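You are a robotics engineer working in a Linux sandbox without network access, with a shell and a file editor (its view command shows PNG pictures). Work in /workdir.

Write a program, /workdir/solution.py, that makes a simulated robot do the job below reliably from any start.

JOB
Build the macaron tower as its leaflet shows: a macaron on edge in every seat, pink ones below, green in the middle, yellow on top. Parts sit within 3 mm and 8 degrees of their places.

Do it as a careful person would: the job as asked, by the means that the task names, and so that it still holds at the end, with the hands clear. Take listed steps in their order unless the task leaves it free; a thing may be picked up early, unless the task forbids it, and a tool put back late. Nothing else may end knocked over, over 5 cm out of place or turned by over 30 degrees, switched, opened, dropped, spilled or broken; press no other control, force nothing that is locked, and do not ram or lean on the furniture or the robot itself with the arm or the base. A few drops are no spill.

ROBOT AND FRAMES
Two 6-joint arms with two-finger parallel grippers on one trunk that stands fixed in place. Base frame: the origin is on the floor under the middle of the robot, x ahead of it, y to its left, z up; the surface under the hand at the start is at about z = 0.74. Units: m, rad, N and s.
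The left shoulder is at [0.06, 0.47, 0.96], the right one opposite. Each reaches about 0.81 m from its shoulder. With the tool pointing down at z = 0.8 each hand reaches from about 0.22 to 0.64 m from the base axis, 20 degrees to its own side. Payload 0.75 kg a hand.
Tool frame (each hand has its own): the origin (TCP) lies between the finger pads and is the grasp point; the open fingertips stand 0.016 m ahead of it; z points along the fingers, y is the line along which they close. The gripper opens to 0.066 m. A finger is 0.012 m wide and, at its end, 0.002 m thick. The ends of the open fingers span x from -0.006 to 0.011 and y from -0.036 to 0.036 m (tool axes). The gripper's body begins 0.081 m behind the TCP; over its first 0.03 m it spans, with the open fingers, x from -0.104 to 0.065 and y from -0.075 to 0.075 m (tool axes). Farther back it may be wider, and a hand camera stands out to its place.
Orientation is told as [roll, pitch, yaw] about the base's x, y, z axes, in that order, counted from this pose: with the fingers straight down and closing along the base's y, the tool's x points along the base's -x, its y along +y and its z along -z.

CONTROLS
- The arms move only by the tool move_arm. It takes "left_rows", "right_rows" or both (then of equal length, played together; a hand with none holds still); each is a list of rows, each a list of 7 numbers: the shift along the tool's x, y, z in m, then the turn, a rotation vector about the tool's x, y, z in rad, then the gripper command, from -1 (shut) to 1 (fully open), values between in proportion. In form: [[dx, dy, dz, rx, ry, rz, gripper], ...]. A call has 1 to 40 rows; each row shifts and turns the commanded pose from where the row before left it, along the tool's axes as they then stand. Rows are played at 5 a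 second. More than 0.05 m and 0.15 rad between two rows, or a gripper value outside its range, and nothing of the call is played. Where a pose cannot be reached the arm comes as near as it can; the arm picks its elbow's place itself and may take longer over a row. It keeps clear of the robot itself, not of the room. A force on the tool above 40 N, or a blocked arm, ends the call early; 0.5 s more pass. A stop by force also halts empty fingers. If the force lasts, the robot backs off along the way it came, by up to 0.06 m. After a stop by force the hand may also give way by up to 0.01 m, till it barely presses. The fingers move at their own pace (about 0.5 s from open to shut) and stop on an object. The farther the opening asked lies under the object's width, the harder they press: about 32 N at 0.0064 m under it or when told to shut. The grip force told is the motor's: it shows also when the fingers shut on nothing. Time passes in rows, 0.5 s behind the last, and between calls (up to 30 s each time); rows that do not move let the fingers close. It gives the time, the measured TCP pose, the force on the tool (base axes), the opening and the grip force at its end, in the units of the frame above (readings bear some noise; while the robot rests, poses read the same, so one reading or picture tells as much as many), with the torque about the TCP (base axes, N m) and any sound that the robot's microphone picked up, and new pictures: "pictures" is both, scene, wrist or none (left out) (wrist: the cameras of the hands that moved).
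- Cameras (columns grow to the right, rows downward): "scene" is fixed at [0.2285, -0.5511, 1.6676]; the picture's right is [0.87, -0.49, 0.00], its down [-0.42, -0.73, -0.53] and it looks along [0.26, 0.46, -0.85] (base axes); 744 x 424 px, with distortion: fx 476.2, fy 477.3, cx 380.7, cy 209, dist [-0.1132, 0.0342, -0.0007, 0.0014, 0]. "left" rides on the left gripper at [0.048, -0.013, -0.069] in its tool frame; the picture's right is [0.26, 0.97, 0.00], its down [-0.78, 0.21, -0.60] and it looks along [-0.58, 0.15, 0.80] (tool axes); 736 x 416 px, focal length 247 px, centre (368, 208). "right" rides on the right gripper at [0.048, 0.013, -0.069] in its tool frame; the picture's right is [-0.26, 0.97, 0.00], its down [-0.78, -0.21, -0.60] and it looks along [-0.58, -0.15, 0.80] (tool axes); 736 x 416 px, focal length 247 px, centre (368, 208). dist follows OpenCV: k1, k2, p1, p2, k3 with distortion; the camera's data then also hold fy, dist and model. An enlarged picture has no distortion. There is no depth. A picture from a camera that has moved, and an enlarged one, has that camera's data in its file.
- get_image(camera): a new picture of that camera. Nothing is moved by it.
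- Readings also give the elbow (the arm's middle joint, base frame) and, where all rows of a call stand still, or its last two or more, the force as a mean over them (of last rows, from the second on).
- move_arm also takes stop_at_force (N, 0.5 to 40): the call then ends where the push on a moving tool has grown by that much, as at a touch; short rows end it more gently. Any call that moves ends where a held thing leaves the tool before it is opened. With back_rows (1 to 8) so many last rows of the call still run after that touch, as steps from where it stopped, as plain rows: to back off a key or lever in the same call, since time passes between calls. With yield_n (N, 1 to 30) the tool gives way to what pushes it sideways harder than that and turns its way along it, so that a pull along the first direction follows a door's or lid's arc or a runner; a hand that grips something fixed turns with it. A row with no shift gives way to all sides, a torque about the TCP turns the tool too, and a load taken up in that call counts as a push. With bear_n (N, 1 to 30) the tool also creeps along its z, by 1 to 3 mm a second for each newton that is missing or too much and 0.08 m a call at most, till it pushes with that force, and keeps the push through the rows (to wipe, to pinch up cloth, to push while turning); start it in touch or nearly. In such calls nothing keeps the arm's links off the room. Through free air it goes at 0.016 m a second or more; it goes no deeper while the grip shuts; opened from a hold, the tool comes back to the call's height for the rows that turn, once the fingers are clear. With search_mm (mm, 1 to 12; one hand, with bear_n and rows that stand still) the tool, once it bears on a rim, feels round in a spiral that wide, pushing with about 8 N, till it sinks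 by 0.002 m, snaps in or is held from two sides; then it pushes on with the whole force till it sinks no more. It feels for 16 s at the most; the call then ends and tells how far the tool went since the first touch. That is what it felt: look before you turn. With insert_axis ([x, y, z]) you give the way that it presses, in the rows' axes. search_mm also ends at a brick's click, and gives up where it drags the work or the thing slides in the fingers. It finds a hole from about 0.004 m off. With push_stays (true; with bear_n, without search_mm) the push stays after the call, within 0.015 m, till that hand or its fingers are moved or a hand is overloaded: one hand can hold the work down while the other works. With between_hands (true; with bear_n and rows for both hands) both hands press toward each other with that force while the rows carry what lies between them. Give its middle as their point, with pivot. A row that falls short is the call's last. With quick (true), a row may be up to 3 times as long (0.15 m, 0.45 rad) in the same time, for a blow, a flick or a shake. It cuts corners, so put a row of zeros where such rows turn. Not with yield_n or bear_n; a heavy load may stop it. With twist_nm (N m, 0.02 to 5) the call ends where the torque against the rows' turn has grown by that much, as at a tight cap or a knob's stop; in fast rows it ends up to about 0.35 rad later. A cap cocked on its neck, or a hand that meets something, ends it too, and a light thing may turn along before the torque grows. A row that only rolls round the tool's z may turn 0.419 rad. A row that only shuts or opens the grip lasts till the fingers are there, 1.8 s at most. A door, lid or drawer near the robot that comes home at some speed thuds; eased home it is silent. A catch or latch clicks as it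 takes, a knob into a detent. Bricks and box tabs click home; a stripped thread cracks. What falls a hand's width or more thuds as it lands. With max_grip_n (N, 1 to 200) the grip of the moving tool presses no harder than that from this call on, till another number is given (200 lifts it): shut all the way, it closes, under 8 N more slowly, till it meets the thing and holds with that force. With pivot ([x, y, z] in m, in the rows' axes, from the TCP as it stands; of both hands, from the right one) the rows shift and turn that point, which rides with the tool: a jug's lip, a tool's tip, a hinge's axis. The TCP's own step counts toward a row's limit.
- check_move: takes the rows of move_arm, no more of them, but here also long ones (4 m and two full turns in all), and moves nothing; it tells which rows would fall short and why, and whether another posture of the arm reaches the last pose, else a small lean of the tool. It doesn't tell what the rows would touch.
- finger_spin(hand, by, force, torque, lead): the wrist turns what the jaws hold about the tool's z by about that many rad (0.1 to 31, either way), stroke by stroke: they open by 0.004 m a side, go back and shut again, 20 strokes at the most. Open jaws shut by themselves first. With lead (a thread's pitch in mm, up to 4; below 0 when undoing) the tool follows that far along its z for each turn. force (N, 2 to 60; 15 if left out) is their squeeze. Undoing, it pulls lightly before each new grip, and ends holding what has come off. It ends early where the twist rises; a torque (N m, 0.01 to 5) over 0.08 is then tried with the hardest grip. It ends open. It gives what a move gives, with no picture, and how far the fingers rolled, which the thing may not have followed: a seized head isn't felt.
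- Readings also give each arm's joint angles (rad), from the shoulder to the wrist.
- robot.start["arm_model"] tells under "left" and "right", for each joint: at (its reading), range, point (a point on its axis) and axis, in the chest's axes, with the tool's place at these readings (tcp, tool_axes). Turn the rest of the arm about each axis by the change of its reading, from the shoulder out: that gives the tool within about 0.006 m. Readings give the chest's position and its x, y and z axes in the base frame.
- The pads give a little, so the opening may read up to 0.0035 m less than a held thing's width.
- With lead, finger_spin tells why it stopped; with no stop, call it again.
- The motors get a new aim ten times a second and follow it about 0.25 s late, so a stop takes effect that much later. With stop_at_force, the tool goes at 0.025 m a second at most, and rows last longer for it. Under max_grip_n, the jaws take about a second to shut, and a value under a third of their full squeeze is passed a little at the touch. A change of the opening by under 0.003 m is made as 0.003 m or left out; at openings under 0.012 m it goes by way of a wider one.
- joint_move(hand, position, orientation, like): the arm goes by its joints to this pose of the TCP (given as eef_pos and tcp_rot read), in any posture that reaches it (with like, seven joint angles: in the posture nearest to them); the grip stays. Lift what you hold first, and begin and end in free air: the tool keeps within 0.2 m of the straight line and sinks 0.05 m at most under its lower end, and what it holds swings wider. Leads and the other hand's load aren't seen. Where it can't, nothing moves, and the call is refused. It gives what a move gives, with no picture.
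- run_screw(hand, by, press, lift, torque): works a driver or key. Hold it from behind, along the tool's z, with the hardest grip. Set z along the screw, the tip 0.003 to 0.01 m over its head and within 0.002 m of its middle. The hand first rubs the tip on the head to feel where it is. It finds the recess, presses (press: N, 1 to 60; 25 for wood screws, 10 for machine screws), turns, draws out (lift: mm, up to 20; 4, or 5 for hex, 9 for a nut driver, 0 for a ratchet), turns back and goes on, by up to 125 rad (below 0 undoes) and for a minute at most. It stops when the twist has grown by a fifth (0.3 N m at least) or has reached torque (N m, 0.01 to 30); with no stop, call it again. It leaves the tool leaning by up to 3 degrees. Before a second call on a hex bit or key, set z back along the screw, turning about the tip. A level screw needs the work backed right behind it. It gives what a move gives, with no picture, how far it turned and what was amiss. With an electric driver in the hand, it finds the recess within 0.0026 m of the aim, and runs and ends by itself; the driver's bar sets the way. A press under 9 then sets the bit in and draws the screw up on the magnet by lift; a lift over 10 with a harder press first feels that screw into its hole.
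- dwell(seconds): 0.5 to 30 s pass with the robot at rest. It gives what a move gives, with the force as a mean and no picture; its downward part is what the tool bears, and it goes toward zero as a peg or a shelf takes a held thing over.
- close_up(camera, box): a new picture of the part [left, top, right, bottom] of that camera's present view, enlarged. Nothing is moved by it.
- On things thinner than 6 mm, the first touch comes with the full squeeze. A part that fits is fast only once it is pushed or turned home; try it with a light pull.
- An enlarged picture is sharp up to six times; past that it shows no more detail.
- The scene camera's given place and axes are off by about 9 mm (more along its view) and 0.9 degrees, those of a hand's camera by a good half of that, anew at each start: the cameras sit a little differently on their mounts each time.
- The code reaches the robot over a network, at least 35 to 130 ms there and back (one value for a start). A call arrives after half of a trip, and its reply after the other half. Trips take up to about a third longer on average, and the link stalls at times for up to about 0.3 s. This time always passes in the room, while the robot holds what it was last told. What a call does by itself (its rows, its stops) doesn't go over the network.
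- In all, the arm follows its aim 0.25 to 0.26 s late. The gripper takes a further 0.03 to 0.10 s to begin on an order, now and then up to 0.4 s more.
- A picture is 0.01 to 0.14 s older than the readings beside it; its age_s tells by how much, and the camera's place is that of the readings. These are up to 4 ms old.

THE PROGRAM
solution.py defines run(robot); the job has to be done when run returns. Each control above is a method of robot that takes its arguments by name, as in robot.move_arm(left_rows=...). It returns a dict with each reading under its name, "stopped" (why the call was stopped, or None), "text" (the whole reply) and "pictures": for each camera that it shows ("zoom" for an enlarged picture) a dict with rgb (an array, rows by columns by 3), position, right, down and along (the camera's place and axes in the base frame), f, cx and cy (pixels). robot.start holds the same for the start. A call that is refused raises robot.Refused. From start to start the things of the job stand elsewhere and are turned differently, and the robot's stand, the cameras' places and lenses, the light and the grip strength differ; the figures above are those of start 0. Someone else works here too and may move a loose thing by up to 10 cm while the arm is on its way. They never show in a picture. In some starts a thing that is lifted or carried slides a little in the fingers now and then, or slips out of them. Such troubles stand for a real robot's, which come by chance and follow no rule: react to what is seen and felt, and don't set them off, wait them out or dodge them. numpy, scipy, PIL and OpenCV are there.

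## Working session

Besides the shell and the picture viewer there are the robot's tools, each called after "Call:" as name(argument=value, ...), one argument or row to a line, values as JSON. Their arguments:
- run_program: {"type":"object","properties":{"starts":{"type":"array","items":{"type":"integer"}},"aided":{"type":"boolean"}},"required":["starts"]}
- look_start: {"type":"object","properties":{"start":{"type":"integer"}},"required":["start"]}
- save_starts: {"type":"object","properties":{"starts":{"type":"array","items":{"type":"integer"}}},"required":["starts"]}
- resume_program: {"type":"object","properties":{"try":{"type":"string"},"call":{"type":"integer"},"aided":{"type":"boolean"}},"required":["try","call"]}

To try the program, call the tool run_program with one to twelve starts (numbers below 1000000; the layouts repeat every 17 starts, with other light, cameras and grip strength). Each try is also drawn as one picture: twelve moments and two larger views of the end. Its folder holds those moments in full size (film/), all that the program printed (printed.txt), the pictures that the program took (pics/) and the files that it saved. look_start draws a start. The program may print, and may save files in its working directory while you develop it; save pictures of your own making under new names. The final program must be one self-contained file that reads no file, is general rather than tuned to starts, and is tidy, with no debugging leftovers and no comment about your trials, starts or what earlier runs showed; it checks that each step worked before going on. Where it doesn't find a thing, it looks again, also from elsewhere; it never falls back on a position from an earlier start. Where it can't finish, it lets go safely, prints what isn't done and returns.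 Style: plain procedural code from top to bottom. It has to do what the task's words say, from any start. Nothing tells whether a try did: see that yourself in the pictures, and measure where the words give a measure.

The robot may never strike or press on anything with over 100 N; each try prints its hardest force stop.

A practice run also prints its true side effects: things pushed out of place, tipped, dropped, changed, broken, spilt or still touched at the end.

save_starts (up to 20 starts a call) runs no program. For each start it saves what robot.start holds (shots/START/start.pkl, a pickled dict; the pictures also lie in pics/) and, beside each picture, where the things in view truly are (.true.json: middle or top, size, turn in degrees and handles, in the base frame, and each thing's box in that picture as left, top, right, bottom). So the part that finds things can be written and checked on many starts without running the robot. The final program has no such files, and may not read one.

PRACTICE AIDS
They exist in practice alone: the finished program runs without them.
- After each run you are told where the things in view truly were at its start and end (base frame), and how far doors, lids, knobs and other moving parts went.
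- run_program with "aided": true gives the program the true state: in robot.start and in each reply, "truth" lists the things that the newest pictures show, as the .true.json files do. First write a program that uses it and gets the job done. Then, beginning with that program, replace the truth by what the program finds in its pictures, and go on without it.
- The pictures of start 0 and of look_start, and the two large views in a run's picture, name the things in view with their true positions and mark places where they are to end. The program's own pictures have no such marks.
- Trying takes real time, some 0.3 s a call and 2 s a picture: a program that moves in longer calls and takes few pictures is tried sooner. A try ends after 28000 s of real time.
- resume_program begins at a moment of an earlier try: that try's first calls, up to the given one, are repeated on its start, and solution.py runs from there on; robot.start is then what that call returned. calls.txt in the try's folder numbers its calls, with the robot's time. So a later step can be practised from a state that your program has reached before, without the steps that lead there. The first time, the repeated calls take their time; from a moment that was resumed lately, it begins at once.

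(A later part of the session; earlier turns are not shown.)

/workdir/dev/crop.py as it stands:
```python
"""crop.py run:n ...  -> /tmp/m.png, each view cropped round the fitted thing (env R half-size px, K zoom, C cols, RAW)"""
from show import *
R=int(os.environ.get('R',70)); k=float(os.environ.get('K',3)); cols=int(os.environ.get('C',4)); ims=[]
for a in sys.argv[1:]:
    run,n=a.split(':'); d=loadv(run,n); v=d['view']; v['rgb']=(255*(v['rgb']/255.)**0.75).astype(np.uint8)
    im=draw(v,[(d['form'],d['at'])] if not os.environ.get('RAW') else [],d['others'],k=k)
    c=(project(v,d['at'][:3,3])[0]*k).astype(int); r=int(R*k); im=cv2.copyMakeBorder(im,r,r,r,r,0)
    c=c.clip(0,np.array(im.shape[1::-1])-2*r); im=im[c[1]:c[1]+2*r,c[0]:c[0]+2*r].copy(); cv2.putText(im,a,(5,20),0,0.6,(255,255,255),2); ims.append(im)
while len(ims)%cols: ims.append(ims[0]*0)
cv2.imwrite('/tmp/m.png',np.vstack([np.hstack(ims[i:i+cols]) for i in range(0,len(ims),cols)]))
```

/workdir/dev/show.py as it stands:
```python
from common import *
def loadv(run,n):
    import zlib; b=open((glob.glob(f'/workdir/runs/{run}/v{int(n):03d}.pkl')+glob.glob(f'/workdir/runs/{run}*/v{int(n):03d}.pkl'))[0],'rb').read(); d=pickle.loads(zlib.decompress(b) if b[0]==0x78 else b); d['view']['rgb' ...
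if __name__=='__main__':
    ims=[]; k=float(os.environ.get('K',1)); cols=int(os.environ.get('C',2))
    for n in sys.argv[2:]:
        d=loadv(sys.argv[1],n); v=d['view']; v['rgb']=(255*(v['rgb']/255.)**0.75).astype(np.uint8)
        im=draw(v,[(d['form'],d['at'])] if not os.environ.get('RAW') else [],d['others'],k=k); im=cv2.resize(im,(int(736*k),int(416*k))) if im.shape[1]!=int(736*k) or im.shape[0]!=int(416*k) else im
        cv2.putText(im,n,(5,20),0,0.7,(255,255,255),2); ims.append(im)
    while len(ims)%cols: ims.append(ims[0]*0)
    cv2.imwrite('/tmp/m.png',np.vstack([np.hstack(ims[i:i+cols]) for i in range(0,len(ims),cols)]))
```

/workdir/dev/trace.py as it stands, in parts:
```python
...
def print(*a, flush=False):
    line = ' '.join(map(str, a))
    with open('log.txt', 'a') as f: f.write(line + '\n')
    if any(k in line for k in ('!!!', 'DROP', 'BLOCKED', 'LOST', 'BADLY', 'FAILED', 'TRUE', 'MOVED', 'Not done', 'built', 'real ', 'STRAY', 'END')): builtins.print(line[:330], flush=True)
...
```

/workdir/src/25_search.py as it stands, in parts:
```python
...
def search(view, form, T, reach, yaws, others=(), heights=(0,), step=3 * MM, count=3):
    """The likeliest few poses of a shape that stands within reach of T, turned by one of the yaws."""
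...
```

View /tmp/m.png

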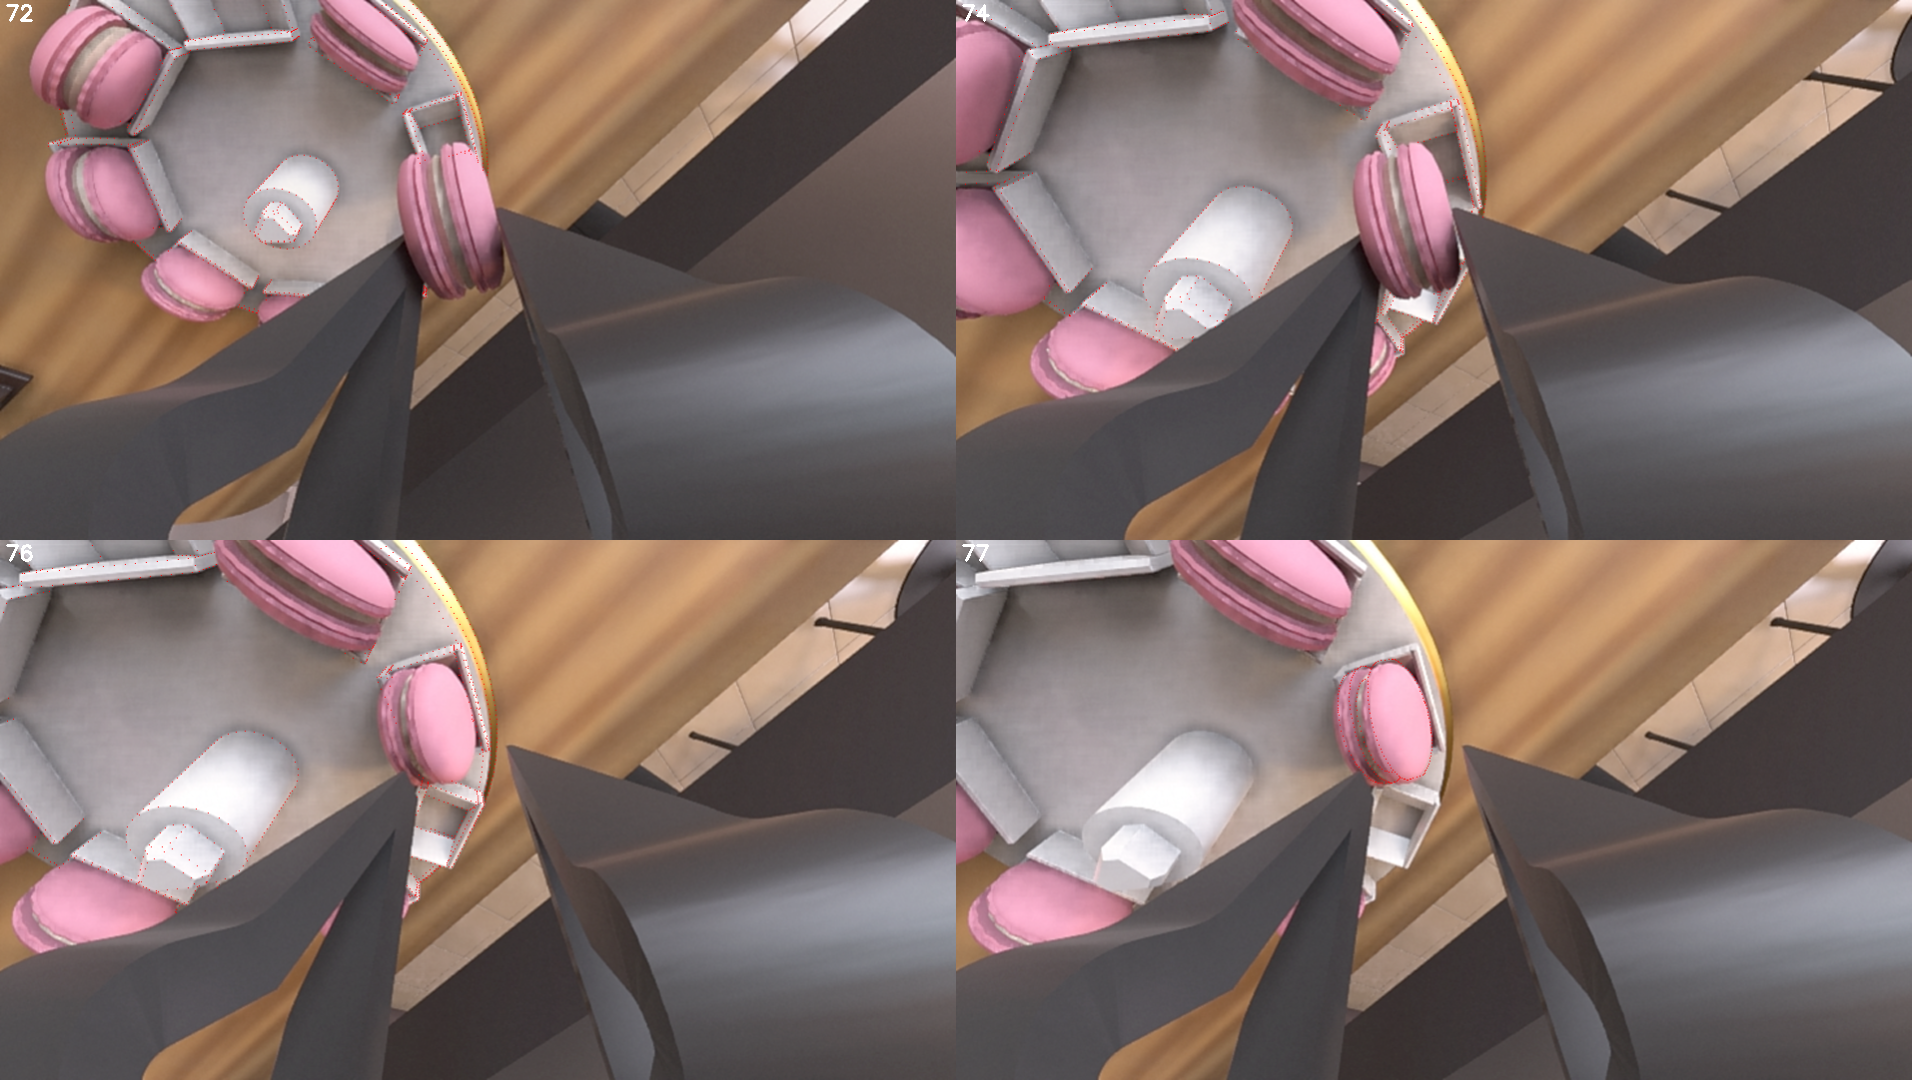

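```bash
cd /workdir && cat > dev/t_shift.py <<'EOF'
import re,sys,glob,numpy as np
np.set_printoptions(precision=1,suppress=True,linewidth=200)
def P(l):
    m=re.search(r'\[([-\d. ]+)\|([-\d. ]+)\]',l); return np.array((m[1]+m[2]).split(),float)
rows=[]
for d in sorted(sum((glob.glob(f'/workdir/runs/{r}*') for r in sys.argv[1:]),[])):
    L=open(d+'/log.txt').read().split('\n')
    for i,l in enumerate(L):
        if ' seated ' in l and ' look ' in L[i-1] and ' end ' in L[i-2]:
            j=i-2
            while ' miss ' not in L[j]: j-=1
            k=j
            while ' look ' not in L[k]: k-=1
            rows.append((d[-11:],l.split()[0],l.split()[3],P(L[k]),P(L[j]),P(L[i-2]),P(L[i-1]),P(l)))
n=np.linalg.norm
a=np.array([n(r[6][:3]) for r in rows]); print(len(rows),np.percentile(a,[50,75,90,95,99]))
for r in sorted(rows,key=lambda r:-n(r[6][:3]))[:22]: print(*r[:3],'lastlook',r[3],'miss',r[4][:3],'end',r[5][:3],'after',r[6],'seat',r[7][:3],n(r[7][3:]).round(1))
print()
for r in sorted(rows,key=lambda r:-n(r[5][:3]))[:14]: print(*r[:3],'lastlook',r[3],'miss',r[4][:3],'end',r[5][:3],'after',r[6],'seat',r[7][:3],n(r[7][3:]).round(1))
EOF
python3 dev/t_shift.py 023 024
```

```text
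83 [0.5 0.6 1.  1.3 3.8]
024_start14 280 base lastlook [-5.3 -7.1 -5.3 -0.8  0.7 -0.5] miss [  2.   -5.5 -10.9] end [-0.4 -0.8 -5.2] after [ 3.1  3.4  5.1  0.8 -0.6  0.1] seat [-0.8 -1.2  0.6] 12.6
024_start14 348 base lastlook [ 1.3 -1.3  2.8  0.2 -0.9 -0.9] miss [-3.6  0.9  3.5] end [ 0.6 -0.2  0.3] after [-1.3 -0.1 -2.9 -0.2  1.   0.4] seat [ 0.2 -0.7 -0.3] 1.7
024_start14 543 middle lastlook [-0.4 -1.4  0.2  0.2  0.1 -0.1] miss [2.5 1.7 5.6] end [-1.8  0.5 -2.9] after [ 0.3  1.  -2.2  2.7 -2.6  0.1] seat [-0.2 -1.6 -1.6] 0.4
023_start10 678 top lastlook [-0.7 -0.2  0.6 -1.3  0.4 -0.3] miss [ 1.2 -0.8 -1.9] end [ 1.4 -1.9  2. ] after [-0.5  1.4  0.   1.  -0.1 -0.7] seat [ 0.2 -0.8  0.2] 2.9
/023_start7 205 base lastlook [ 1.9 -0.2  0.5  0.3 -0.4 -0.6] miss [-2.4  2.  -0.7] end [ 0.4 -0.7 -0.1] after [-0.6  0.1  1.2  0.1  0.2 -0. ] seat [-1.4 -0.4 -3.4] 0.5
024_start14 510 middle lastlook [-0.2 -0.1  0.4  0.3 -0.1 -0.2] miss [ 1.9  2.2 -5.6] end [0.5 1.3 0.2] after [ 0.3  0.5  1.2 -4.2  3.9 -0.3] seat [-0.1  0.3  0.2] 1.3
/024_start7 371 base lastlook [ 1.1 -1.2  0.1  0.1 -0.1 -0.4] miss [ 2.4  1.4 -5.7] end [ 0.8  0.8 -0.8] after [ 0.1 -0.   1.2 -0.2 -0.5  0. ] seat [ 0.3 -0.9  0.6] 2.7
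023_start10 216 base lastlook [-0.2  0.   1.2  0.1 -0.5 -0.1] miss [-1.1  0.3 -1.5] end [-1.3  0.1 -1.8] after [-0.  -0.8 -0.7 -0.5  0.2 -0. ] seat [ 1.2 -0.2  2.4] 2.7
/024_start9 164 base lastlook [ 1.  -0.6 -1.   0.4 -0.8  0.3] miss [-8.2  1.7 -2.9] end [ 0.1 -0.3 -0.9] after [-0.1  0.   1.   0.5 -0.1 -0.1] seat [-0.1 -1.3 -0.5] 4.5
/023_start9 80 base lastlook [ 0.5  0.6 -0.4  0.1 -0.1  0.1] miss [-2.3  1.8 -7. ] end [-1.2 -0.7 -1. ] after [-0.6 -0.2  0.7 -0.   0.1 -0.1] seat [ 0.3 -0.8 -0.4] 1.9
023_start10 474 middle lastlook [ 0.7  1.   0.3  0.3 -0.1 -0.1] miss [-6.4  0.1  0.8] end [-0.5  0.6 -3.4] after [-0.8 -0.4  0.2  0.1  0.2 -1.3] seat [ 1.  -0.6  1.3] 2.5
/024_start9 323 base lastlook [-2.3 -3.  -0.7  0.1 -0.3 -1.5] miss [ 1.5 -3.6 -5.5] end [1.  0.3 0.6] after [-0.1 -0.1  0.9 -0.   0.  -0.1] seat [ 0.5 -0.9 -0.6] 2.2
023_start10 105 base lastlook [-0.2 -0.8  0.2 -0.1 -0.1  0.2] miss [-0.6 -1.  -4.5] end [-0.2 -0.2  1. ] after [ 0.4  0.5  0.5  0.1 -0.2  0.1] seat [-0.2 -0.9  0.1] 1.8
/024_start9 856 middle lastlook [ 0.8 -2.4 -1.5 -0.4  0.6 -1.2] miss [ 9.2 -2.3 -3. ] end [0.8 0.9 0.2] after [ 0.1  0.4  0.7 -0.2 -0.1  0.4] seat [ 0.3 -1.3 -1.5] 0.4
023_start10 185 base lastlook [-0.4  1.1  0.1  0.  -0.1  0.2] miss [ 0.7  4.4 -3.2] end [-0.2 -0.2  0.4] after [-0.3 -0.6  0.2 -0.   0.   0.1] seat [ 0.2 -0.  -0.3] 1.7
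/024_start7 277 base lastlook [ 0.3 -0.   0.4 -0.9 -0.3 -0.7] miss [-1.3 -0.3 -1.2] end [-0.3  0.3 -0.3] after [-0.6 -0.3 -0.1 -0.1  0.1  0.1] seat [ 0.5 -0.2 -1.2] 0.4
/023_start7 367 base lastlook [ 0.   0.  -0.  -0.  -0.1 -0. ] miss [-4.1 -5.7  1.7] end [15.2  2.1 -6.7] after [-0.6  0.2  0.2  0.1  0.1 -0. ] seat [-0.1 -1.  -0.4] 1.9
024_start14 458 middle lastlook [-0.5  0.3  0.1 -0.1  0.  -0.2] miss [ 1.7  1.7 -6.3] end [ 0.7 -0.7  0.3] after [-0.2 -0.6  0.2  0.2 -0.3 -1.9] seat [ 1.5 -0.6  2.1] 2.3
023_start10 649 top lastlook [-0.4 -1.3 -0.  -0.4  0.3 -0.2] miss [ 1.1  2.  -3.1] end [-0.4  0.   1.5] after [-0.1  0.5 -0.4 -0.  -0.2  0.1] seat [ 0.   0.2 -0.5] 1.6
023_start10 79 base lastlook [-0.1 -0.1 -0.2 -0.1 -0.2  0.2] miss [ 5.4 -0.3 -3.8] end [-0.8  0.3 -0.2] after [ 0.1 -0.2  0.6 -0.  -0.1  0. ] seat [ 1.  -0.   1.7] 2.0
023_start10 302 base lastlook [-0.5 -0.2  0.6  0.5 -0.  -0.1] miss [-2.7 -0.2 -0. ] end [-0.6  0.2 -0.6] after [ 0.5 -0.  -0.4 -0.2 -0.3  0. ] seat [ 0.5 -0.8  0.6] 1.9
/023_start7 116 base lastlook [ 0.1 -0.9  0.6 -0.2 -0.1  0.2] miss [ 0.6  1.3 -7.7] end [ 0.2 -0.  -0.3] after [-0.6  0.2  0.1  0.1  0.1 -0.1] seat [ 2.4 -0.1  4.2] 0.3

/023_start7 367 base lastlook [ 0.   0.  -0.  -0.  -0.1 -0. ] miss [-4.1 -5.7  1.7] end [15.2  2.1 -6.7] after [-0.6  0.2  0.2  0.1  0.1 -0. ] seat [-0.1 -1.  -0.4] 1.9
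023_start14 264 base lastlook [ 0.3  0.   0.   0.1  0.1 -0. ] miss [-1.9  1.5 -1.1] end [  3.2  -2.4 -13.3] after [ 0.4  0.1  0.4 -0.1 -0.   0.1] seat [ 0.2 -1.  -0. ] 2.1
024_start14 280 base lastlook [-5.3 -7.1 -5.3 -0.8  0.7 -0.5] miss [  2.   -5.5 -10.9] end [-0.4 -0.8 -5.2] after [ 3.1  3.4  5.1  0.8 -0.6  0.1] seat [-0.8 -1.2  0.6] 12.6
023_start10 474 middle lastlook [ 0.7  1.   0.3  0.3 -0.1 -0.1] miss [-6.4  0.1  0.8] end [-0.5  0.6 -3.4] after [-0.8 -0.4  0.2  0.1  0.2 -1.3] seat [ 1.  -0.6  1.3] 2.5
024_start14 543 middle lastlook [-0.4 -1.4  0.2  0.2  0.1 -0.1] miss [2.5 1.7 5.6] end [-1.8  0.5 -2.9] after [ 0.3  1.  -2.2  2.7 -2.6  0.1] seat [-0.2 -1.6 -1.6] 0.4
023_start10 678 top lastlook [-0.7 -0.2  0.6 -1.3  0.4 -0.3] miss [ 1.2 -0.8 -1.9] end [ 1.4 -1.9  2. ] after [-0.5  1.4  0.   1.  -0.1 -0.7] seat [ 0.2 -0.8  0.2] 2.9
/024_start9 291 base lastlook [-0.4 -1.8 -1.3 -0.5  0.5 -0.3] miss [-4.5 -1.5 -0.3] end [-0.5 -1.7 -1.6] after [0.4 0.  0.3 0.1 0.1 0. ] seat [-0.1 -1.2 -0.3] 1.4
/024_start9 560 base lastlook [-0.7  0.4 -0.2  0.5 -0.7 -0.2] miss [-1.3 -0.9  4.5] end [ 1.4  1.2 -1.4] after [ 0.4 -0.3 -0.2 -0.   0.7  0.2] seat [ 0.2 -0.9  0.6] 2.3
/024_start9 194 base lastlook [ 0.3  0.1  0.1  0.1 -0.1  0.2] miss [ 1.8 -0.7 -5.7] end [ 1.1 -0.7 -1.9] after [-0.1 -0.1 -0.1  0.1  0.  -0.1] seat [0.  0.1 0. ] 1.4
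/024_start7 403 base lastlook [ 0.9  0.7  1.3  0.2 -0.1 -0.1] miss [ 0.8  3.9 -0.9] end [ 0.2 -2.  -1.1] after [ 0.   0.3 -0.4 -0.  -0.1 -0.1] seat [ 1.8 -1.3  3.2] 0.3
023_start10 216 base lastlook [-0.2  0.   1.2  0.1 -0.5 -0.1] miss [-1.1  0.3 -1.5] end [-1.3  0.1 -1.8] after [-0.  -0.8 -0.7 -0.5  0.2 -0. ] seat [ 1.2 -0.2  2.4] 2.7
023_start10 244 base lastlook [-0.1  0.5  0.7 -0.1 -0.1 -0.1] miss [ 1.6  1.2 -4. ] end [-0.2 -0.6 -2.1] after [-0.2 -0.1  0.1 -0.1 -0.1 -0.1] seat [ 0.1 -0.4 -0.2] 2.0
024_start14 253 base lastlook [-0.2 -0.7  0.  -0.  -0.  -0.1] miss [-1.3  0.9 -3.9] end [-0.7 -0.3  2. ] after [-0.1  0.4 -0.1 -0.1  0.1  0.1] seat [1.1 0.4 0.8] 0.9
024_start14 598 middle lastlook [ 0.2 -0.9 -0.2 -0.1 -0.  -0.4] miss [-1.7  2.3 -8.3] end [-0.9 -1.3 -1.3] after [-0.2 -0.1  0.2 -0.1  0.  -0.1] seat [ 0.1 -1.  -0.4] 1.8
```

```bash
cd /workdir && sed -n 262,282p runs/024_start14/calls.txt | cut -c1-200; ls runs/024_start14 | grep -v -E '^(v|ck)[0-9]'; ls runs/024_start14/pics | sed -n 60,90p | tr '\n' ' '; awk '$1>=355 && $1<=368' runs/023_start7/log.txt | cut -c1-150;  awk '$1>=250 && $1<=265' runs/023_start14/log.txt | cut -c1-150
```

```text
262 490.8 s move_arm
263 493.0 s move_arm
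264 494.3 s move_arm
265 495.6 s move_arm
266 499.5 s move_arm
267 499.6 s get_image
268 502.8 s move_arm
269 502.9 s get_image
270 505.4 s move_arm
271 506.4 s move_arm
272 507.5 s move_arm
273 508.6 s move_arm
274 510.3 s move_arm
275 512.1 s move_arm
276 513.1 s move_arm
277 514.4 s move_arm
278 515.7 s move_arm
279 517.0 s move_arm
280 517.1 s get_image
281 518.5 s get_image
282 518.6 s get_image
calls.txt
film
film.png
log.txt
pics
printed.txt
solution.py
095_zoom.png 098_left.json 098_left.png 099_zoom.json 099_zoom.png 114_left.json 114_left.png 116_left.json 116_left.png 125_left.json 125_left.png 128_left.json 128_left.png 131_left.json 131_left.png 141_left.json 141_left.png 143_left.json 143_left.png 154_left.json 154_left.png 157_left.json 157_left.png 160_left.json 160_left.png 174_left.json 174_left.png 176_left.json 176_left.png 186_left.json 186_left.png  360  668s lined [-0.4 -0.4 -0.2 | 0.1 -0.2 -0.1] 
 362  670s end [15.2 2.1 -6.7 | -0.4 1.7 -1.1] 
 367  676s look base [-0.6 0.2 0.2 | 0.1 0.1 -0.0] 0.7058 v112
 367  676s seated base 6 [-0.1 -1.0 -0.4 | 1.9 -0.0 -0.0] 0.8 0 0.691 v113
 367  676s BADLY SEATED base 6 
 367  676s ===== pink 5 4 7 
 367  676s LOST [ 0.357 -0.098  0.798] 
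 250  487s lined [-0.1 -1.8 -1.1 | 0.4 0.3 -0.3] 
 251  487s look base [0.3 0.0 0.0 | 0.1 0.1 -0.0] 0.7008 v079
 251  487s held [-3.5 1.2 -3.8 | -4.0 -0.0 2.5] [ 0.01   0.001 -0.003] 0.3615 v080
 251  487s miss [-1.9 1.5 -1.1 | 0.2 0.3 -0.4] 
 257  497s lined [-1.0 -1.4 -0.5 | 0.3 -0.0 -0.1] 
 259  499s end [3.2 -2.4 -13.3 | 0.8 0.7 0.1] 
 264  505s look base [0.4 0.1 0.4 | -0.1 -0.0 0.1] 0.7126 v081
 264  505s seated base 6 [0.2 -1.0 -0.0 | 2.1 0.0 0.4] 0.9 0 0.7856 v082
 264  505s BADLY SEATED base 6 
 264  505s ===== pink 5 4 2 
 264  505s LOST [ 0.346 -0.001  0.817] 
```

```bash
cd /workdir && ls runs/024_start14/pics | grep -E '^2[5-9]' | tr '\n' ' '; for n in 267 269 280; do cat runs/024_start14/pics/${n}_*.json | tr -d ' \n' | cut -c1-600; echo; done;  awk '$1>=335 && $1<=349' runs/024_start14/log.txt | cut -c1-150
```

```text
253_left.json 253_left.png 258_right.json 258_right.png 260_right.json 260_right.png 272_right.json 272_right.png 274_right.json 274_right.png 281_right.json 281_right.png 289_right.json 289_right.png 293_right.json 293_right.png 295_right.json 295_right.png 


 336  631s look base [1.3 -1.3 2.8 | 0.2 -0.9 -0.9] 0.541 v096
 336  631s held [0.1 -0.1 -0.3 | 0.1 -0.0 -0.0] [ 0.003 -0.     0.02 ] 0.6626 v097
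 336  631s miss [-3.6 0.9 3.5 | 1.3 0.4 -0.8] 
 342  640s lined [1.0 0.2 -2.1 | -0.1 0.0 0.1] 
 344  643s end [0.6 -0.2 0.3 | -0.1 0.1 -0.0] 
 348  647s look base [-1.3 -0.1 -2.9 | -0.2 1.0 0.4] 0.6962 v098
 348  647s seated base 5 [0.2 -0.7 -0.3 | -1.6 0.0 0.6] 0.8 1 0.7488 v099
 348  647s ===== pink 1 1 0 
 348  647s plan right 0 0.911 cat: 'runs/024_start14/pics/267_*.json': No such file or directory
cat: 'runs/024_start14/pics/269_*.json': No such file or directory
cat: 'runs/024_start14/pics/280_*.json': No such file or directory
```

```bash
cd /workdir && ls runs/024_start14/pics | grep json | tr '\n' ' ' | cut -c1-1500; for n in 272 274 281; do cat runs/024_start14/pics/${n}_*.json | tr -d ' \n' | cut -c1-600; echo; done; sed -n 266,272p runs/024_start14/calls.txt; grep -c . runs/024_start14/calls.txt
```

```text
000_left.json 000_right.json 000_scene.json 001_left.json 002_right.json 011_scene.json 012_zoom.json 014_scene.json 015_zoom.json 017_scene.json 018_zoom.json 020_scene.json 021_zoom.json 023_scene.json 024_zoom.json 029_left.json 033_right.json 037_left.json 041_left.json 044_left.json 065_left.json 069_left.json 071_left.json 084_scene.json 085_left.json 086_right.json 089_left.json 090_zoom.json 094_left.json 095_zoom.json 098_left.json 099_zoom.json 114_left.json 116_left.json 125_left.json 128_left.json 131_left.json 141_left.json 143_left.json 154_left.json 157_left.json 160_left.json 174_left.json 176_left.json 186_left.json 190_left.json 192_left.json 204_left.json 206_left.json 219_left.json 222_left.json 225_left.json 239_left.json 241_left.json 253_left.json 258_right.json 260_right.json 272_right.json 274_right.json 281_right.json 289_right.json 293_right.json 295_right.json 304_right.json 307_right.json 318_right.json 319_scene.json 320_left.json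 321_right.json 325_left.json 326_zoom.json 330_left.json 331_zoom.json 333_left.json 334_zoom.json 350_scene.json 351_left.json 352_right.json 355_left.json 356_zoom.json 360_right.json 362_right.json 375_right.json 377_right.json 389_right.json 393_right.json 395_right.json 404_right.json 406_right.json 413_right.json 426_right.json 429_left.json 431_left.json 432_zoom.json 434_left.json 435_zoom.json 439_left.json 441_left.json 451_zoom.json 453_zoom.json 461_zoom.json 468_zoom.json 470_zoom.json 476_zoom.json 481_lef
{"position":[0.2966,0.0279,0.9521],"right":[0.0896,0.9778,-0.1895],"down":[0.7923,0.0453,0.6084],"along":[0.6035,-0.2047,-0.7706],"f":247.3,"cx":368.0,"cy":208.0,"age_s":0.017}

{"position":[0.3049,0.0273,0.8806],"right":[0.1235,0.9807,-0.1514],"down":[0.773,0.0006,0.6344],"along":[0.6223,-0.1954,-0.758],"f":247.3,"cx":368.0,"cy":208.0,"age_s":0.045}

{"position":[0.3,0.0267,0.8858],"right":[0.1313,0.9822,-0.1344],"down":[0.77,-0.0158,0.6379],"along":[0.6244,-0.1872,-0.7584],"f":247.3,"cx":368.0,"cy":208.0,"age_s":0.03}

266 499.5 s move_arm
267 499.6 s get_image
268 502.8 s move_arm
269 502.9 s get_image
270 505.4 s move_arm
271 506.4 s move_arm
272 507.5 s move_arm
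751
```

```bash
cd /workdir && grep -H "MOVED" runs/02[1-4]_*/log.txt | awk '{t=$NF; if (t+0>2) print}' | cut -c6-190; awk '$1>=487 && $1<=548' runs/024_start14/log.txt | cut -c1-150
```

```text
021_start1/log.txt: 342      MOVED middle tier [0.718, 0.165, 0.812] -72.0 -> [0.351, -0.003, 0.886] -47.0 4
021_start2/log.txt: 582      MOVED top tier [0.353, -0.013, 0.915] -105.0 -> [0.356, -0.01, 0.915] -108.0 6
021_start2/log.txt: 584      MOVED top tier [0.356, -0.01, 0.915] -108.0 -> [0.354, -0.015, 0.926] -107.0 8
021_start3/log.txt: 297      MOVED middle tier [0.744, 0.27, 0.815] -1.0 -> [0.374, -0.014, 0.886] 5.0 3
022_start10/log.txt: 323      MOVED middle tier [0.792, 0.398, 0.811] 93.0 -> [0.338, 0.055, 0.881] 103.0 3
022_start10/log.txt: 614      MOVED top tier [0.348, 0.042, 0.904] -21.0 -> [0.346, 0.039, 0.905] -21.0 8
022_start10/log.txt: 616      MOVED top tier [0.347, 0.04, 0.904] -21.0 -> [0.345, 0.035, 0.905] -22.0 13
022_start10/log.txt: 617      MOVED top tier [0.345, 0.035, 0.905] -22.0 -> [0.348, 0.042, 0.904] -23.0 4
022_start10/log.txt: 624      MOVED top tier [0.349, 0.043, 0.903] -21.0 -> [0.348, 0.04, 0.904] -20.0 7
022_start10/log.txt: 627      MOVED top tier [0.348, 0.042, 0.904] -21.0 -> [0.346, 0.037, 0.905] -21.0 12
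022_start5/log.txt: 323      MOVED middle tier [0.759, 0.363, 0.813] -46.0 -> [0.324, 0.009, 0.884] -57.0 4
022_start5/log.txt: 339      MOVED middle tier [0.339, 0.006, 0.864] -62.0 -> [0.433, 0.108, 0.878] -50.0 6
022_start8/log.txt: 332      MOVED middle tier [0.709, 0.233, 0.816] -84.0 -> [0.348, -0.017, 0.875] 146.0 3
023_start10/log.txt: 332      MOVED middle tier [0.793, 0.4, 0.813] 94.0 -> [0.326, 0.058, 0.875] -17.0 3
023_start10/log.txt: 561      MOVED top tier [0.656, -0.142, 0.824] -89.0 -> [0.333, 0.031, 0.933] -26.0 3
024_start14/log.txt: 506      MOVED middle tier [0.341, 0.075, 0.842] 128.0 -> [0.343, 0.078, 0.843] 128.0 6
024_start14/log.txt: 739      MOVED top tier [0.341, 0.075, 0.903] 7.0 -> [0.337, 0.073, 0.904] 7.0 6
024_start9/log.txt: 691      MOVED middle tier [0.346, 0.072, 0.842] -63.0 -> [0.344, 0.075, 0.844] -63.0 8
024_start9/log.txt: 880      MOVED middle tier [0.346, 0.072, 0.842] -62.0 -> [0.35, 0.071, 0.844] -63.0 8
 489  897s look rack [2.5 4.8 0.0 | 1.9 -0.6 0.6] 0.8458 v144
 489  897s miss [4.0 3.9 -139.2 | 2.0 0.9 0.2] 
 491  900s look rack [-0.5 0.8 1.9 | -1.6 0.5 -0.6] 0.731 v145
 491  900s miss [-2.8 -2.0 -4.5 | -1.9 -0.6 -0.2] 
 493  903s lined [-0.3 -0.4 -0.8 | 0.4 -0.2 -0.2] 
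 495  905s end [0.3 -0.1 0.5 | 0.0 -0.0 0.5] 
 496  908s grip 0.0226 
 498  910s target middle tier 0 0.5608 
 500  915s look middle tier [6.4 2.3 -1.2 | -0.2 -1.5 0.1] 0.7735 v146
 500  915s held [0.9 0.2 -0.3 | -0.7 0.0 -0.2] [0.003 0.    0.018] 0.757 v147
 500  915s miss [-9.9 -0.7 -72.8 | 2.1 0.1 0.2] 
 502  919s look middle tier [-0.2 -0.1 0.4 | 0.3 -0.1 -0.2] 0.7462 v148
 502  919s held [-0.1 -0.1 0.2 | -0.1 -0.0 -0.0] [0.003 0.    0.018] 0.7519 v149
 502  919s miss [1.9 2.2 -5.6 | 0.3 0.1 -0.2] 
 504  923s lined [-0.2 0.8 -0.6 | -0.2 -0.1 -0.0] 
 506      MOVED middle tier [0.341, 0.075, 0.842] 128.0 -> [0.343, 0.078, 0.843] 128.0 6
 506  925s end [0.5 1.3 0.2 | -0.2 0.1 -0.0] 
 510  929s look middle tier [0.3 0.5 1.2 | -4.2 3.9 -0.3] 0.7403 v150
 510  929s seated middle tier 0 [-0.1 0.3 0.2 | -1.1 0.0 0.6] 0.4 1 0.7826 v151
 510  929s ===== green 3 3 0 
 510  929s plan right 7 1.344 
 514  942s look rack [-3.9 1.5 2.6 | 1.7 -0.3 -0.1] 0.7879 v152
 514  942s miss [-2.8 -2.5 -138.1 | -1.0 2.5 0.2] 
 516  945s look rack [-0.9 -2.0 -0.7 | -0.6 -0.4 -0.5] 0.6235 v153
 516  945s miss [-0.6 -0.8 -4.6 | -0.7 -0.4 -0.7] 
 518  948s lined [-0.1 -0.4 0.2 | -0.1 -0.0 -0.0] 
 520  951s end [-0.1 -0.8 -0.4 | 0.3 -0.1 0.2] 
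 521  953s grip 0.0406 
 523  955s target middle tier 4 0.4354 
 525  959s look middle tier [-10.7 4.4 4.7 | -0.1 2.4 -1.1] 0.6072 v154
 525  959s held [0.2 1.8 -0.4 | 0.4 -0.0 0.5] [ 0.002 -0.     0.015] 0.6989 v155
 525  959s miss [-3.3 -3.7 -72.2 | 1.6 -1.8 -2.3] 
 527  963s look middle tier [-2.8 -2.8 -0.8 | -0.2 -0.2 -0.2] 0.5807 v156
 527  963s held [-0.1 -0.2 0.4 | 0.3 -0.0 0.2] [ 0.002 -0.     0.014] 0.7352 v157
 527  963s miss [-4.0 -1.1 -4.4 | -0.2 -0.2 -0.1] 
 533  972s lined [2.0 -0.2 4.4 | 0.0 0.3 -0.1] 
 534  972s look middle tier [-0.4 -1.4 0.2 | 0.2 0.1 -0.1] 0.5751 v158
 534  972s held [0.0 0.2 -0.3 | -0.3 0.0 -0.2] [ 0.002 -0.     0.014] 0.7183 v159
 534  972s miss [2.5 1.7 5.6 | 0.2 1.1 -0.0] 
 536  976s lined [-0.7 0.4 -0.4 | -0.0 -0.1 0.0] 
 538  979s end [-1.8 0.5 -2.9 | -0.0 -0.1 0.2] 
 543  984s look middle tier [0.3 1.0 -2.2 | 2.7 -2.6 0.1] 0.6613 v160
 543  984s seated middle tier 4 [-0.2 -1.6 -1.6 | 0.4 0.0 -0.2] 1 1 0.7509 v161
 543  984s ===== green 2 2 0 
 543  984s plan right 0 0.9076 
 546  994s look rack [5.1 8.9 0.9 | 2.2 -0.6 1.4] 0.7888 v162
 546  994s miss [-4.5 3.4 -140.6 | -2.2 -0.4 1.7] 
 548  997s look rack [0.4 0.0 -0.8 | 0.0 -0.3 -0.6] 0.6621 v163
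 548  997s miss [-1.1 4.1 -6.8 | -0.4 -0.3 -1.1] 
```

```bash
cd /workdir && cat > dev/t_tilt.py <<'EOF'
import re,sys,glob,pickle,zlib
for d in sorted(sum((glob.glob(f'/workdir/runs/{r}*') for r in sys.argv[1:]),[])):
    out=[]
    for l in open(d+'/log.txt'):
        m=re.search(r' seated (middle tier|top tier) (\d).* (v\d+)$',l.strip())
        if m:
            b=open(f'{d}/{m[3]}.pkl','rb').read(); t=pickle.loads(zlib.decompress(b) if b[0]==0x78 else b)['truth'] or []
            g=lambda n:next((str(x.get('tilt')) for x in t if x['name']==n),'-')
            out.append('%s%s:%s'%(m[1][0],m[2],g('middle tier')+('/'+g('top tier') if m[1][0]=='t' else '')))
    print(d[-11:],' '.join(out))
EOF
python3 dev/t_tilt.py 021 022 023 024; awk '$1>=675 && $1<=700' runs/024_start9/log.txt | cut -c1-150;  awk '$1>=860 && $1<=890' runs/024_start9/log.txt | cut -c1-150
```

```text
/021_start0 m0:0 m5:0 m1:0 m4:0 m2:0 m3:0 t0:0/0 t2:0/0 t1:0/0
/021_start1 m0:0 m1:0 m5:0 m2:0 m4:0 m3:0 t0:0/0 t2:0/0 t1:0/0
/021_start2 m1:0 m2:0 m0:0 m3:0 m5:0 m4:0 t0:0/0 t1:0/0 t2:0/0
/021_start3 m1:0 m2:0 m0:0 m3:0 m5:0 m4:0 t0:0/0 t1:0/0 t2:0/0
022_start10 m2:0 m1:0 m3:0 m0:0 m4:0 m5:0 t0:0/0 t2:0/0 t1:0/0
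022_start11 m3:0 m2:0 m4:0 m1:0 m5:0 m0:0 t0:0/0 t1:0/0 t2:0/0
022_start12 m3:0 m4:0 m2:0 m5:0 m1:0 m0:0 t0:0/0 t1:0/0 t2:0/0
022_start13 m1:0 m2:0 m0:0 m3:0 m5:0 m4:0 t2:0/0 t0:0/0 t1:0/0
022_start14 m5:0 m0:0 m4:0 m1:0 m3:0 m2:0 t0:0/0 t1:0/0
022_start15 m1:0 m0:0
/022_start4 m2:0 m1:0 m3:0 m0:0 m4:0 m5:0 t1:0/0 t0:0/0 t2:0/0
/022_start5 
/022_start6 
/022_start7 
/022_start8 m3:0 m4:0 m2:0 m5:0 m1:0 m0:0 t0:0/0 t1:0/0 t2:0/0
/022_start9 m1:0 m0:0 m2:0
023_start10 m4:0 m3:0 m5:0 m1:0 m0:0 m2:0 t0:0/0 t1:0/0 t2:0/0
023_start14 
/023_start7 
/023_start9 
024_start14 m1:0 m2:0 m0:6 m4:0 m5:0 m3:0 t0:0/0 t2:0/0 t1:0/0
024_start15 
/024_start7 
/024_start9 m1:0 m0:0 m2:0 m4:0 m5:0 m5:0 m5:0
 675 1227s end [0.2 0.2 0.6 | -0.1 0.0 0.0] 
 676 1229s grip 0.0228 
 678 1232s target middle tier 1 0.5658 
 681 1242s look middle tier [-4.4 -2.9 1.2 | 0.5 1.3 -0.0] 0.7402 v214
 681 1242s held [-2.0 -0.3 3.4 | 0.2 0.0 0.5] [ 0.006 -0.     0.014] 0.6857 v215
 681 1242s miss [0.8 -4.7 -71.5 | 0.3 1.1 -1.2] 
 683 1246s look middle tier [-0.0 0.2 -0.1 | -0.4 -0.1 0.1] 0.7401 v216
 683 1246s held [-0.0 0.2 -0.8 | -0.0 -0.0 0.3] [ 0.006 -0.     0.015] 0.6981 v217
 683 1246s miss [-2.5 1.3 -6.0 | -0.0 -0.1 0.0] 
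 689 1255s lined [-0.1 -0.1 -0.3 | -0.1 -0.1 0.1] 
 691      MOVED middle tier [0.346, 0.072, 0.842] -63.0 -> [0.344, 0.075, 0.844] -63.0 8
 691 1258s end [-0.3 -0.1 -1.7 | 0.3 -0.1 0.1] 
 692      MOVED middle tier [0.344, 0.075, 0.844] -63.0 -> [0.345, 0.071, 0.842] -62.0 0
 695 1262s look middle tier [-1.1 -0.3 0.2 | -0.2 0.4 0.4] 0.7193 v218
 695 1262s seated middle tier 1 [1.6 -0.6 2.8 | -2.2 -0.0 0.1] 1.6 1 0.7521 v219
 695 1262s ===== green 5 5 0 
 695 1262s plan left 0 0.879 
 698 1273s look rack [-0.9 0.9 1.1 | -0.1 0.2 -0.1] 0.8136 v220
 698 1273s miss [-0.4 -2.6 -136.9 | -0.3 -0.1 -0.1] 
 700 1276s look rack [0.2 0.9 -0.0 | -0.1 0.3 0.2] 0.7634 v221
 700 1276s miss [1.7 -0.0 -8.2 | 0.0 -0.3 0.1] 
 861 1555s look rack [1.4 0.2 0.7 | -0.4 -0.6 -1.1] 0.5661 v262
 861 1555s miss [0.1 1.4 -4.8 | -0.3 0.8 -1.3] 
 863 1558s lined [0.4 0.3 0.3 | -0.0 -0.5 -0.1] 
 865 1560s end [-0.5 0.4 -0.6 | -0.0 0.0 0.0] 
 866 1563s grip 0.0228 
 868 1565s target middle tier 5 1.148 
 870 1570s look middle tier [-5.9 15.9 5.0 | 2.4 -0.7 3.1] 0.6562 v263
 870 1570s held [2.4 -2.9 -3.3 | -6.6 0.0 -4.7] [ 0.002 -0.003  0.021] 0.5894 v264
 870 1570s miss [-5.5 0.8 -68.5 | 8.7 2.8 6.9] 
 872 1574s look middle tier [2.5 -1.1 0.9 | 0.2 -1.3 -0.5] 0.6418 v265
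 872 1574s held [0.1 -0.0 -0.3 | -0.1 0.0 0.2] [ 0.002 -0.003  0.021] 0.5811 v266
 872 1574s miss [0.3 -1.4 0.8 | -0.8 1.3 -0.7] 
 878 1582s lined [-0.9 1.8 -0.4 | 0.0 0.0 -0.2] 
 880      MOVED middle tier [0.346, 0.072, 0.842] -62.0 -> [0.35, 0.071, 0.844] -63.0 8
 880 1584s end [-2.5 0.5 -4.2 | 0.0 -0.2 -0.2] 
 882      MOVED middle tier [0.35, 0.071, 0.844] -62.0 -> [0.345, 0.072, 0.842] -63.0 0
 885 1589s look middle tier [-0.5 1.0 0.4 | -0.3 0.0 -0.6] 0.6148 v267
 885 1589s seated middle tier 5 [3.1 -1.7 2.8 | -1.9 -0.0 -1.4] 2.4 0.702 0.2894 v268
 885 1589s BADLY SEATED middle tier 5 
 885 1589s ===== green 2 1 1 
 885 1589s LOST [0.391 0.076 0.858] 
```

```bash
cd /workdir/dev && R=90 K=2.5 python3 crop.py 024_start9:262 024_start9:264 024_start9:266 024_start9:268; awk '$1>=850 && $1<=868' ../runs/024_start9/log.txt | cut -c1-150; awk '$1>=885' ../runs/024_start9/log.txt | cut -c1-150 | head -70
```

```text
 850 1536s lined [-0.3 0.0 -0.8 | 0.0 -0.0 0.2] 
 852 1538s end [0.8 0.9 0.2 | -0.1 0.1 0.0] 
 856 1542s look middle tier [0.1 0.4 0.7 | -0.2 -0.1 0.4] 0.6209 v259
 856 1542s seated middle tier 4 [0.3 -1.3 -1.5 | 0.1 0.0 -0.4] 0.9 1 0.613 v260
 856 1542s ===== green 2 2 0 
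 856 1542s plan right 0 1.441 
 859 1552s look rack [0.3 3.7 1.6 | 3.4 2.6 0.4] 0.6913 v261
 859 1552s miss [9.9 8.0 -138.1 | 2.9 -2.6 0.9] 
 861 1555s look rack [1.4 0.2 0.7 | -0.4 -0.6 -1.1] 0.5661 v262
 861 1555s miss [0.1 1.4 -4.8 | -0.3 0.8 -1.3] 
 863 1558s lined [0.4 0.3 0.3 | -0.0 -0.5 -0.1] 
 865 1560s end [-0.5 0.4 -0.6 | -0.0 0.0 0.0] 
 866 1563s grip 0.0228 
 868 1565s target middle tier 5 1.148 
   true tower base [0.345, 0.072, 0.78] 178.0 0
   true middle tier [0.758, 0.41, 0.774] -95.0 0
   true top tier [0.663, -0.217, 0.779] -7.0 0
   TRUE macarons 13 ['?? [0.386, 0.082, 0.766] 176.0 tilt 180', 'b 0.6/80', 'b 1.6/80']
   true tower base [0.345, 0.072, 0.78] 178.0 0
   true middle tier [0.758, 0.41, 0.774] -95.0 0
   true top tier [0.663, -0.217, 0.779] -7.0 0
   TRUE macarons 13 ['b 0.5/80', 'b 0.6/80', 'b 1.5/80', 'b 1.6/80']
   true tower base [0.345, 0.072, 0.78] 178.0 0
   true middle tier [0.758, 0.41, 0.774] -95.0 0
   true top tier [0.663, -0.217, 0.779] -7.0 0
   TRUE macarons 14 ['b 0.5/80', 'b 0.6/80', 'b 0.8/80', 'b 0.8/80', 'b 0.9/80', 'b 1.5/80', 'b 1.6/80']
   true tower base [0.345, 0.072, 0.78] 178.0 0
   true middle tier [0.758, 0.41, 0.774] -95.0 0
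   true top tier [0.663, -0.217, 0.779] -7.0 0
   TRUE macarons 16 ['b 0.5/80', 'b 0.6/80', 'b 0.8/80', 'b 0.8/80', 'b 0.9/80', 'b 1.0/80', 'b 1.5/80', 'b 1.6/80']
   true tower base [0.345, 0.072, 0.78] 178.0 0
   true middle tier [0.758, 0.41, 0.774] -95.0 0
   true top tier [0.663, -0.217, 0.779] -7.0 0
   TRUE macarons 14 ['b 0.5/80', 'b 0.6/80', 'b 0.8/80', 'b 0.8/80', 'b 0.9/80', 'b 1.0/80', 'b 1.5/80', 'b 1.6/80']
   true tower base [0.345, 0.072, 0.78] 178.0 0
   true middle tier [0.758, 0.41, 0.774] -95.0 0
   true top tier [0.663, -0.217, 0.779] -7.0 0
   TRUE macarons 13 ['b 0.5/80', 'b 0.6/80', 'b 0.8/80', 'b 1.5/80', 'b 1.6/80']
   true tower base [0.345, 0.072, 0.78] 178.0 0
   true middle tier [0.758, 0.41, 0.774] -95.0 0
   true top tier [0.663, -0.217, 0.779] -7.0 0
   TRUE macarons 13 ['b 0.5/80', 'b 0.6/80', 'b 0.8/80', 'b 0.8/80', 'b 0.9/80', 'b 1.0/80', 'b 1.5/80', 'b 1.6/80']
   true tower base [0.345, 0.072, 0.78] 178.0 0
   true middle tier [0.758, 0.41, 0.774] -95.0 0
   true top tier [0.663, -0.217, 0.779] -7.0 0
   TRUE macarons 13 ['b 0.5/80', 'b 0.6/80', 'b 0.8/80', 'b 1.5/80', 'b 1.6/80']
   true tower base [0.345, 0.072, 0.78] 178.0 0
   true middle tier [0.758, 0.41, 0.774] -95.0 0
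   true top tier [0.663, -0.217, 0.779] -7.0 0
   TRUE macarons 13 ['?? [0.367, -0.085, 0.769] -90.0 tilt 0', 'b 0.5/80', 'b 0.6/80', 'b 0.8/80', 'b 1.5/80', 'b 1.6/80']
   true tower base [0.345, 0.072, 0.78] 178.0 0
   true middle tier [0.346, 0.072, 0.842] -63.0 0
   true top tier [0.663, -0.217, 0.779] -7.0 0
   TRUE macarons 13 ['?? [0.413, 0.262, 0.761] -69.0 tilt 90', 'b 0.5/80', 'b 0.6/80', 'b 0.8/80', 'b 0.9/80', 'b 1.0/80', 'b 1.0/80', 'b 1.4/80', 'b 
   true tower base [0.345, 0.072, 0.78] 178.0 0
   true middle tier [0.345, 0.071, 0.842] -62.0 0
   true top tier [0.663, -0.217, 0.779] -7.0 0
   TRUE macarons 15 ['?? [0.587, 0.081, 0.751] -163.0 tilt 180', 'b 0.5/80', 'b 0.6/80', 'b 0.8/80', 'b 1.0/80', 'b 1.0/80', 'b 1.5/80', 'b 1.6/80', '
   true tower base [0.345, 0.072, 0.78] 178.0 0
   true middle tier [0.345, 0.071, 0.842] -62.0 0
   true top tier [0.663, -0.217, 0.779] -7.0 0
   TRUE macarons 15 ['?? [0.306, -0.083, 0.751] -91.0 tilt 180', 'b 0.5/80', 'b 0.6/80', 'b 1.0/80', 'b 1.0/80', 'b 1.4/80', 'b 1.5/80', 'b 1.6/80', '
 885 1589s look middle tier [-0.5 1.0 0.4 | -0.3 0.0 -0.6] 0.6148 v267
 885 1589s seated middle tier 5 [3.1 -1.7 2.8 | -1.9 -0.0 -1.4] 2.4 0.702 0.2894 v268
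 885 1589s BADLY SEATED middle tier 5 
 885 1589s ===== green 2 1 1 
 885 1589s LOST [0.391 0.076 0.858] 
   true tower base [0.345, 0.072, 0.78] 178.0 0
   true middle tier [0.344, 0.072, 0.842] -63.0 0
   true top tier [0.663, -0.217, 0.779] -7.0 0
   TRUE macarons 13 ['?? [0.406, 0.07, 0.837] 153.0 tilt 157', 'b 0.5/80', 'b 0.6/80', 'b 0.8/80', 'b 0.9/80', 'b 1.0/80', 'b 1.5/80', 'b 1.6/80', 'm 
 892 1602s look rack [2.6 -10.1 4.2 | -2.9 -4.1 -1.5] 0.6761 v269
 892 1602s look rack [-23.5 8.7 -18.7 | 3.2 0.6 0.0] 0.6556 v270
 892 1602s look base [-9.9 13.0 5.4 | 2.7 2.5 -2.1] 0.6521 v271
 892 1602s patches v272
 893 1602s STRAY? [0.404 0.07  0.835] [-0.411 -0.025  0.911] -0.0007079 0.7831 0.5401 v273
 893 1602s seated middle tier 5 [-0.8 -0.3 0.9 | -4.8 -0.0 5.0] 0.7 0.8705 0.132 v274
 893 1602s ===== green 2 2 1 
 893 1602s plan left 8 2.233 
 896 1627s look base [-0.8 -2.9 3.4 | -0.6 0.7 0.4] 0.6632 v275
 897 1627s stray [-0.3 0.5 0.0 | 3.5 0.0 -2.7] 0.7189 v276
 897 1627s miss [15.5 -1.1 -85.8 | -3.1 -4.1 -3.4] 
 899 1633s look base [-1.0 -2.4 -0.9 | -0.3 0.3 0.2] 0.615 v277
 900 1633s stray [-0.1 1.0 1.3 | 5.5 -0.0 1.8] 0.7389 v278
```

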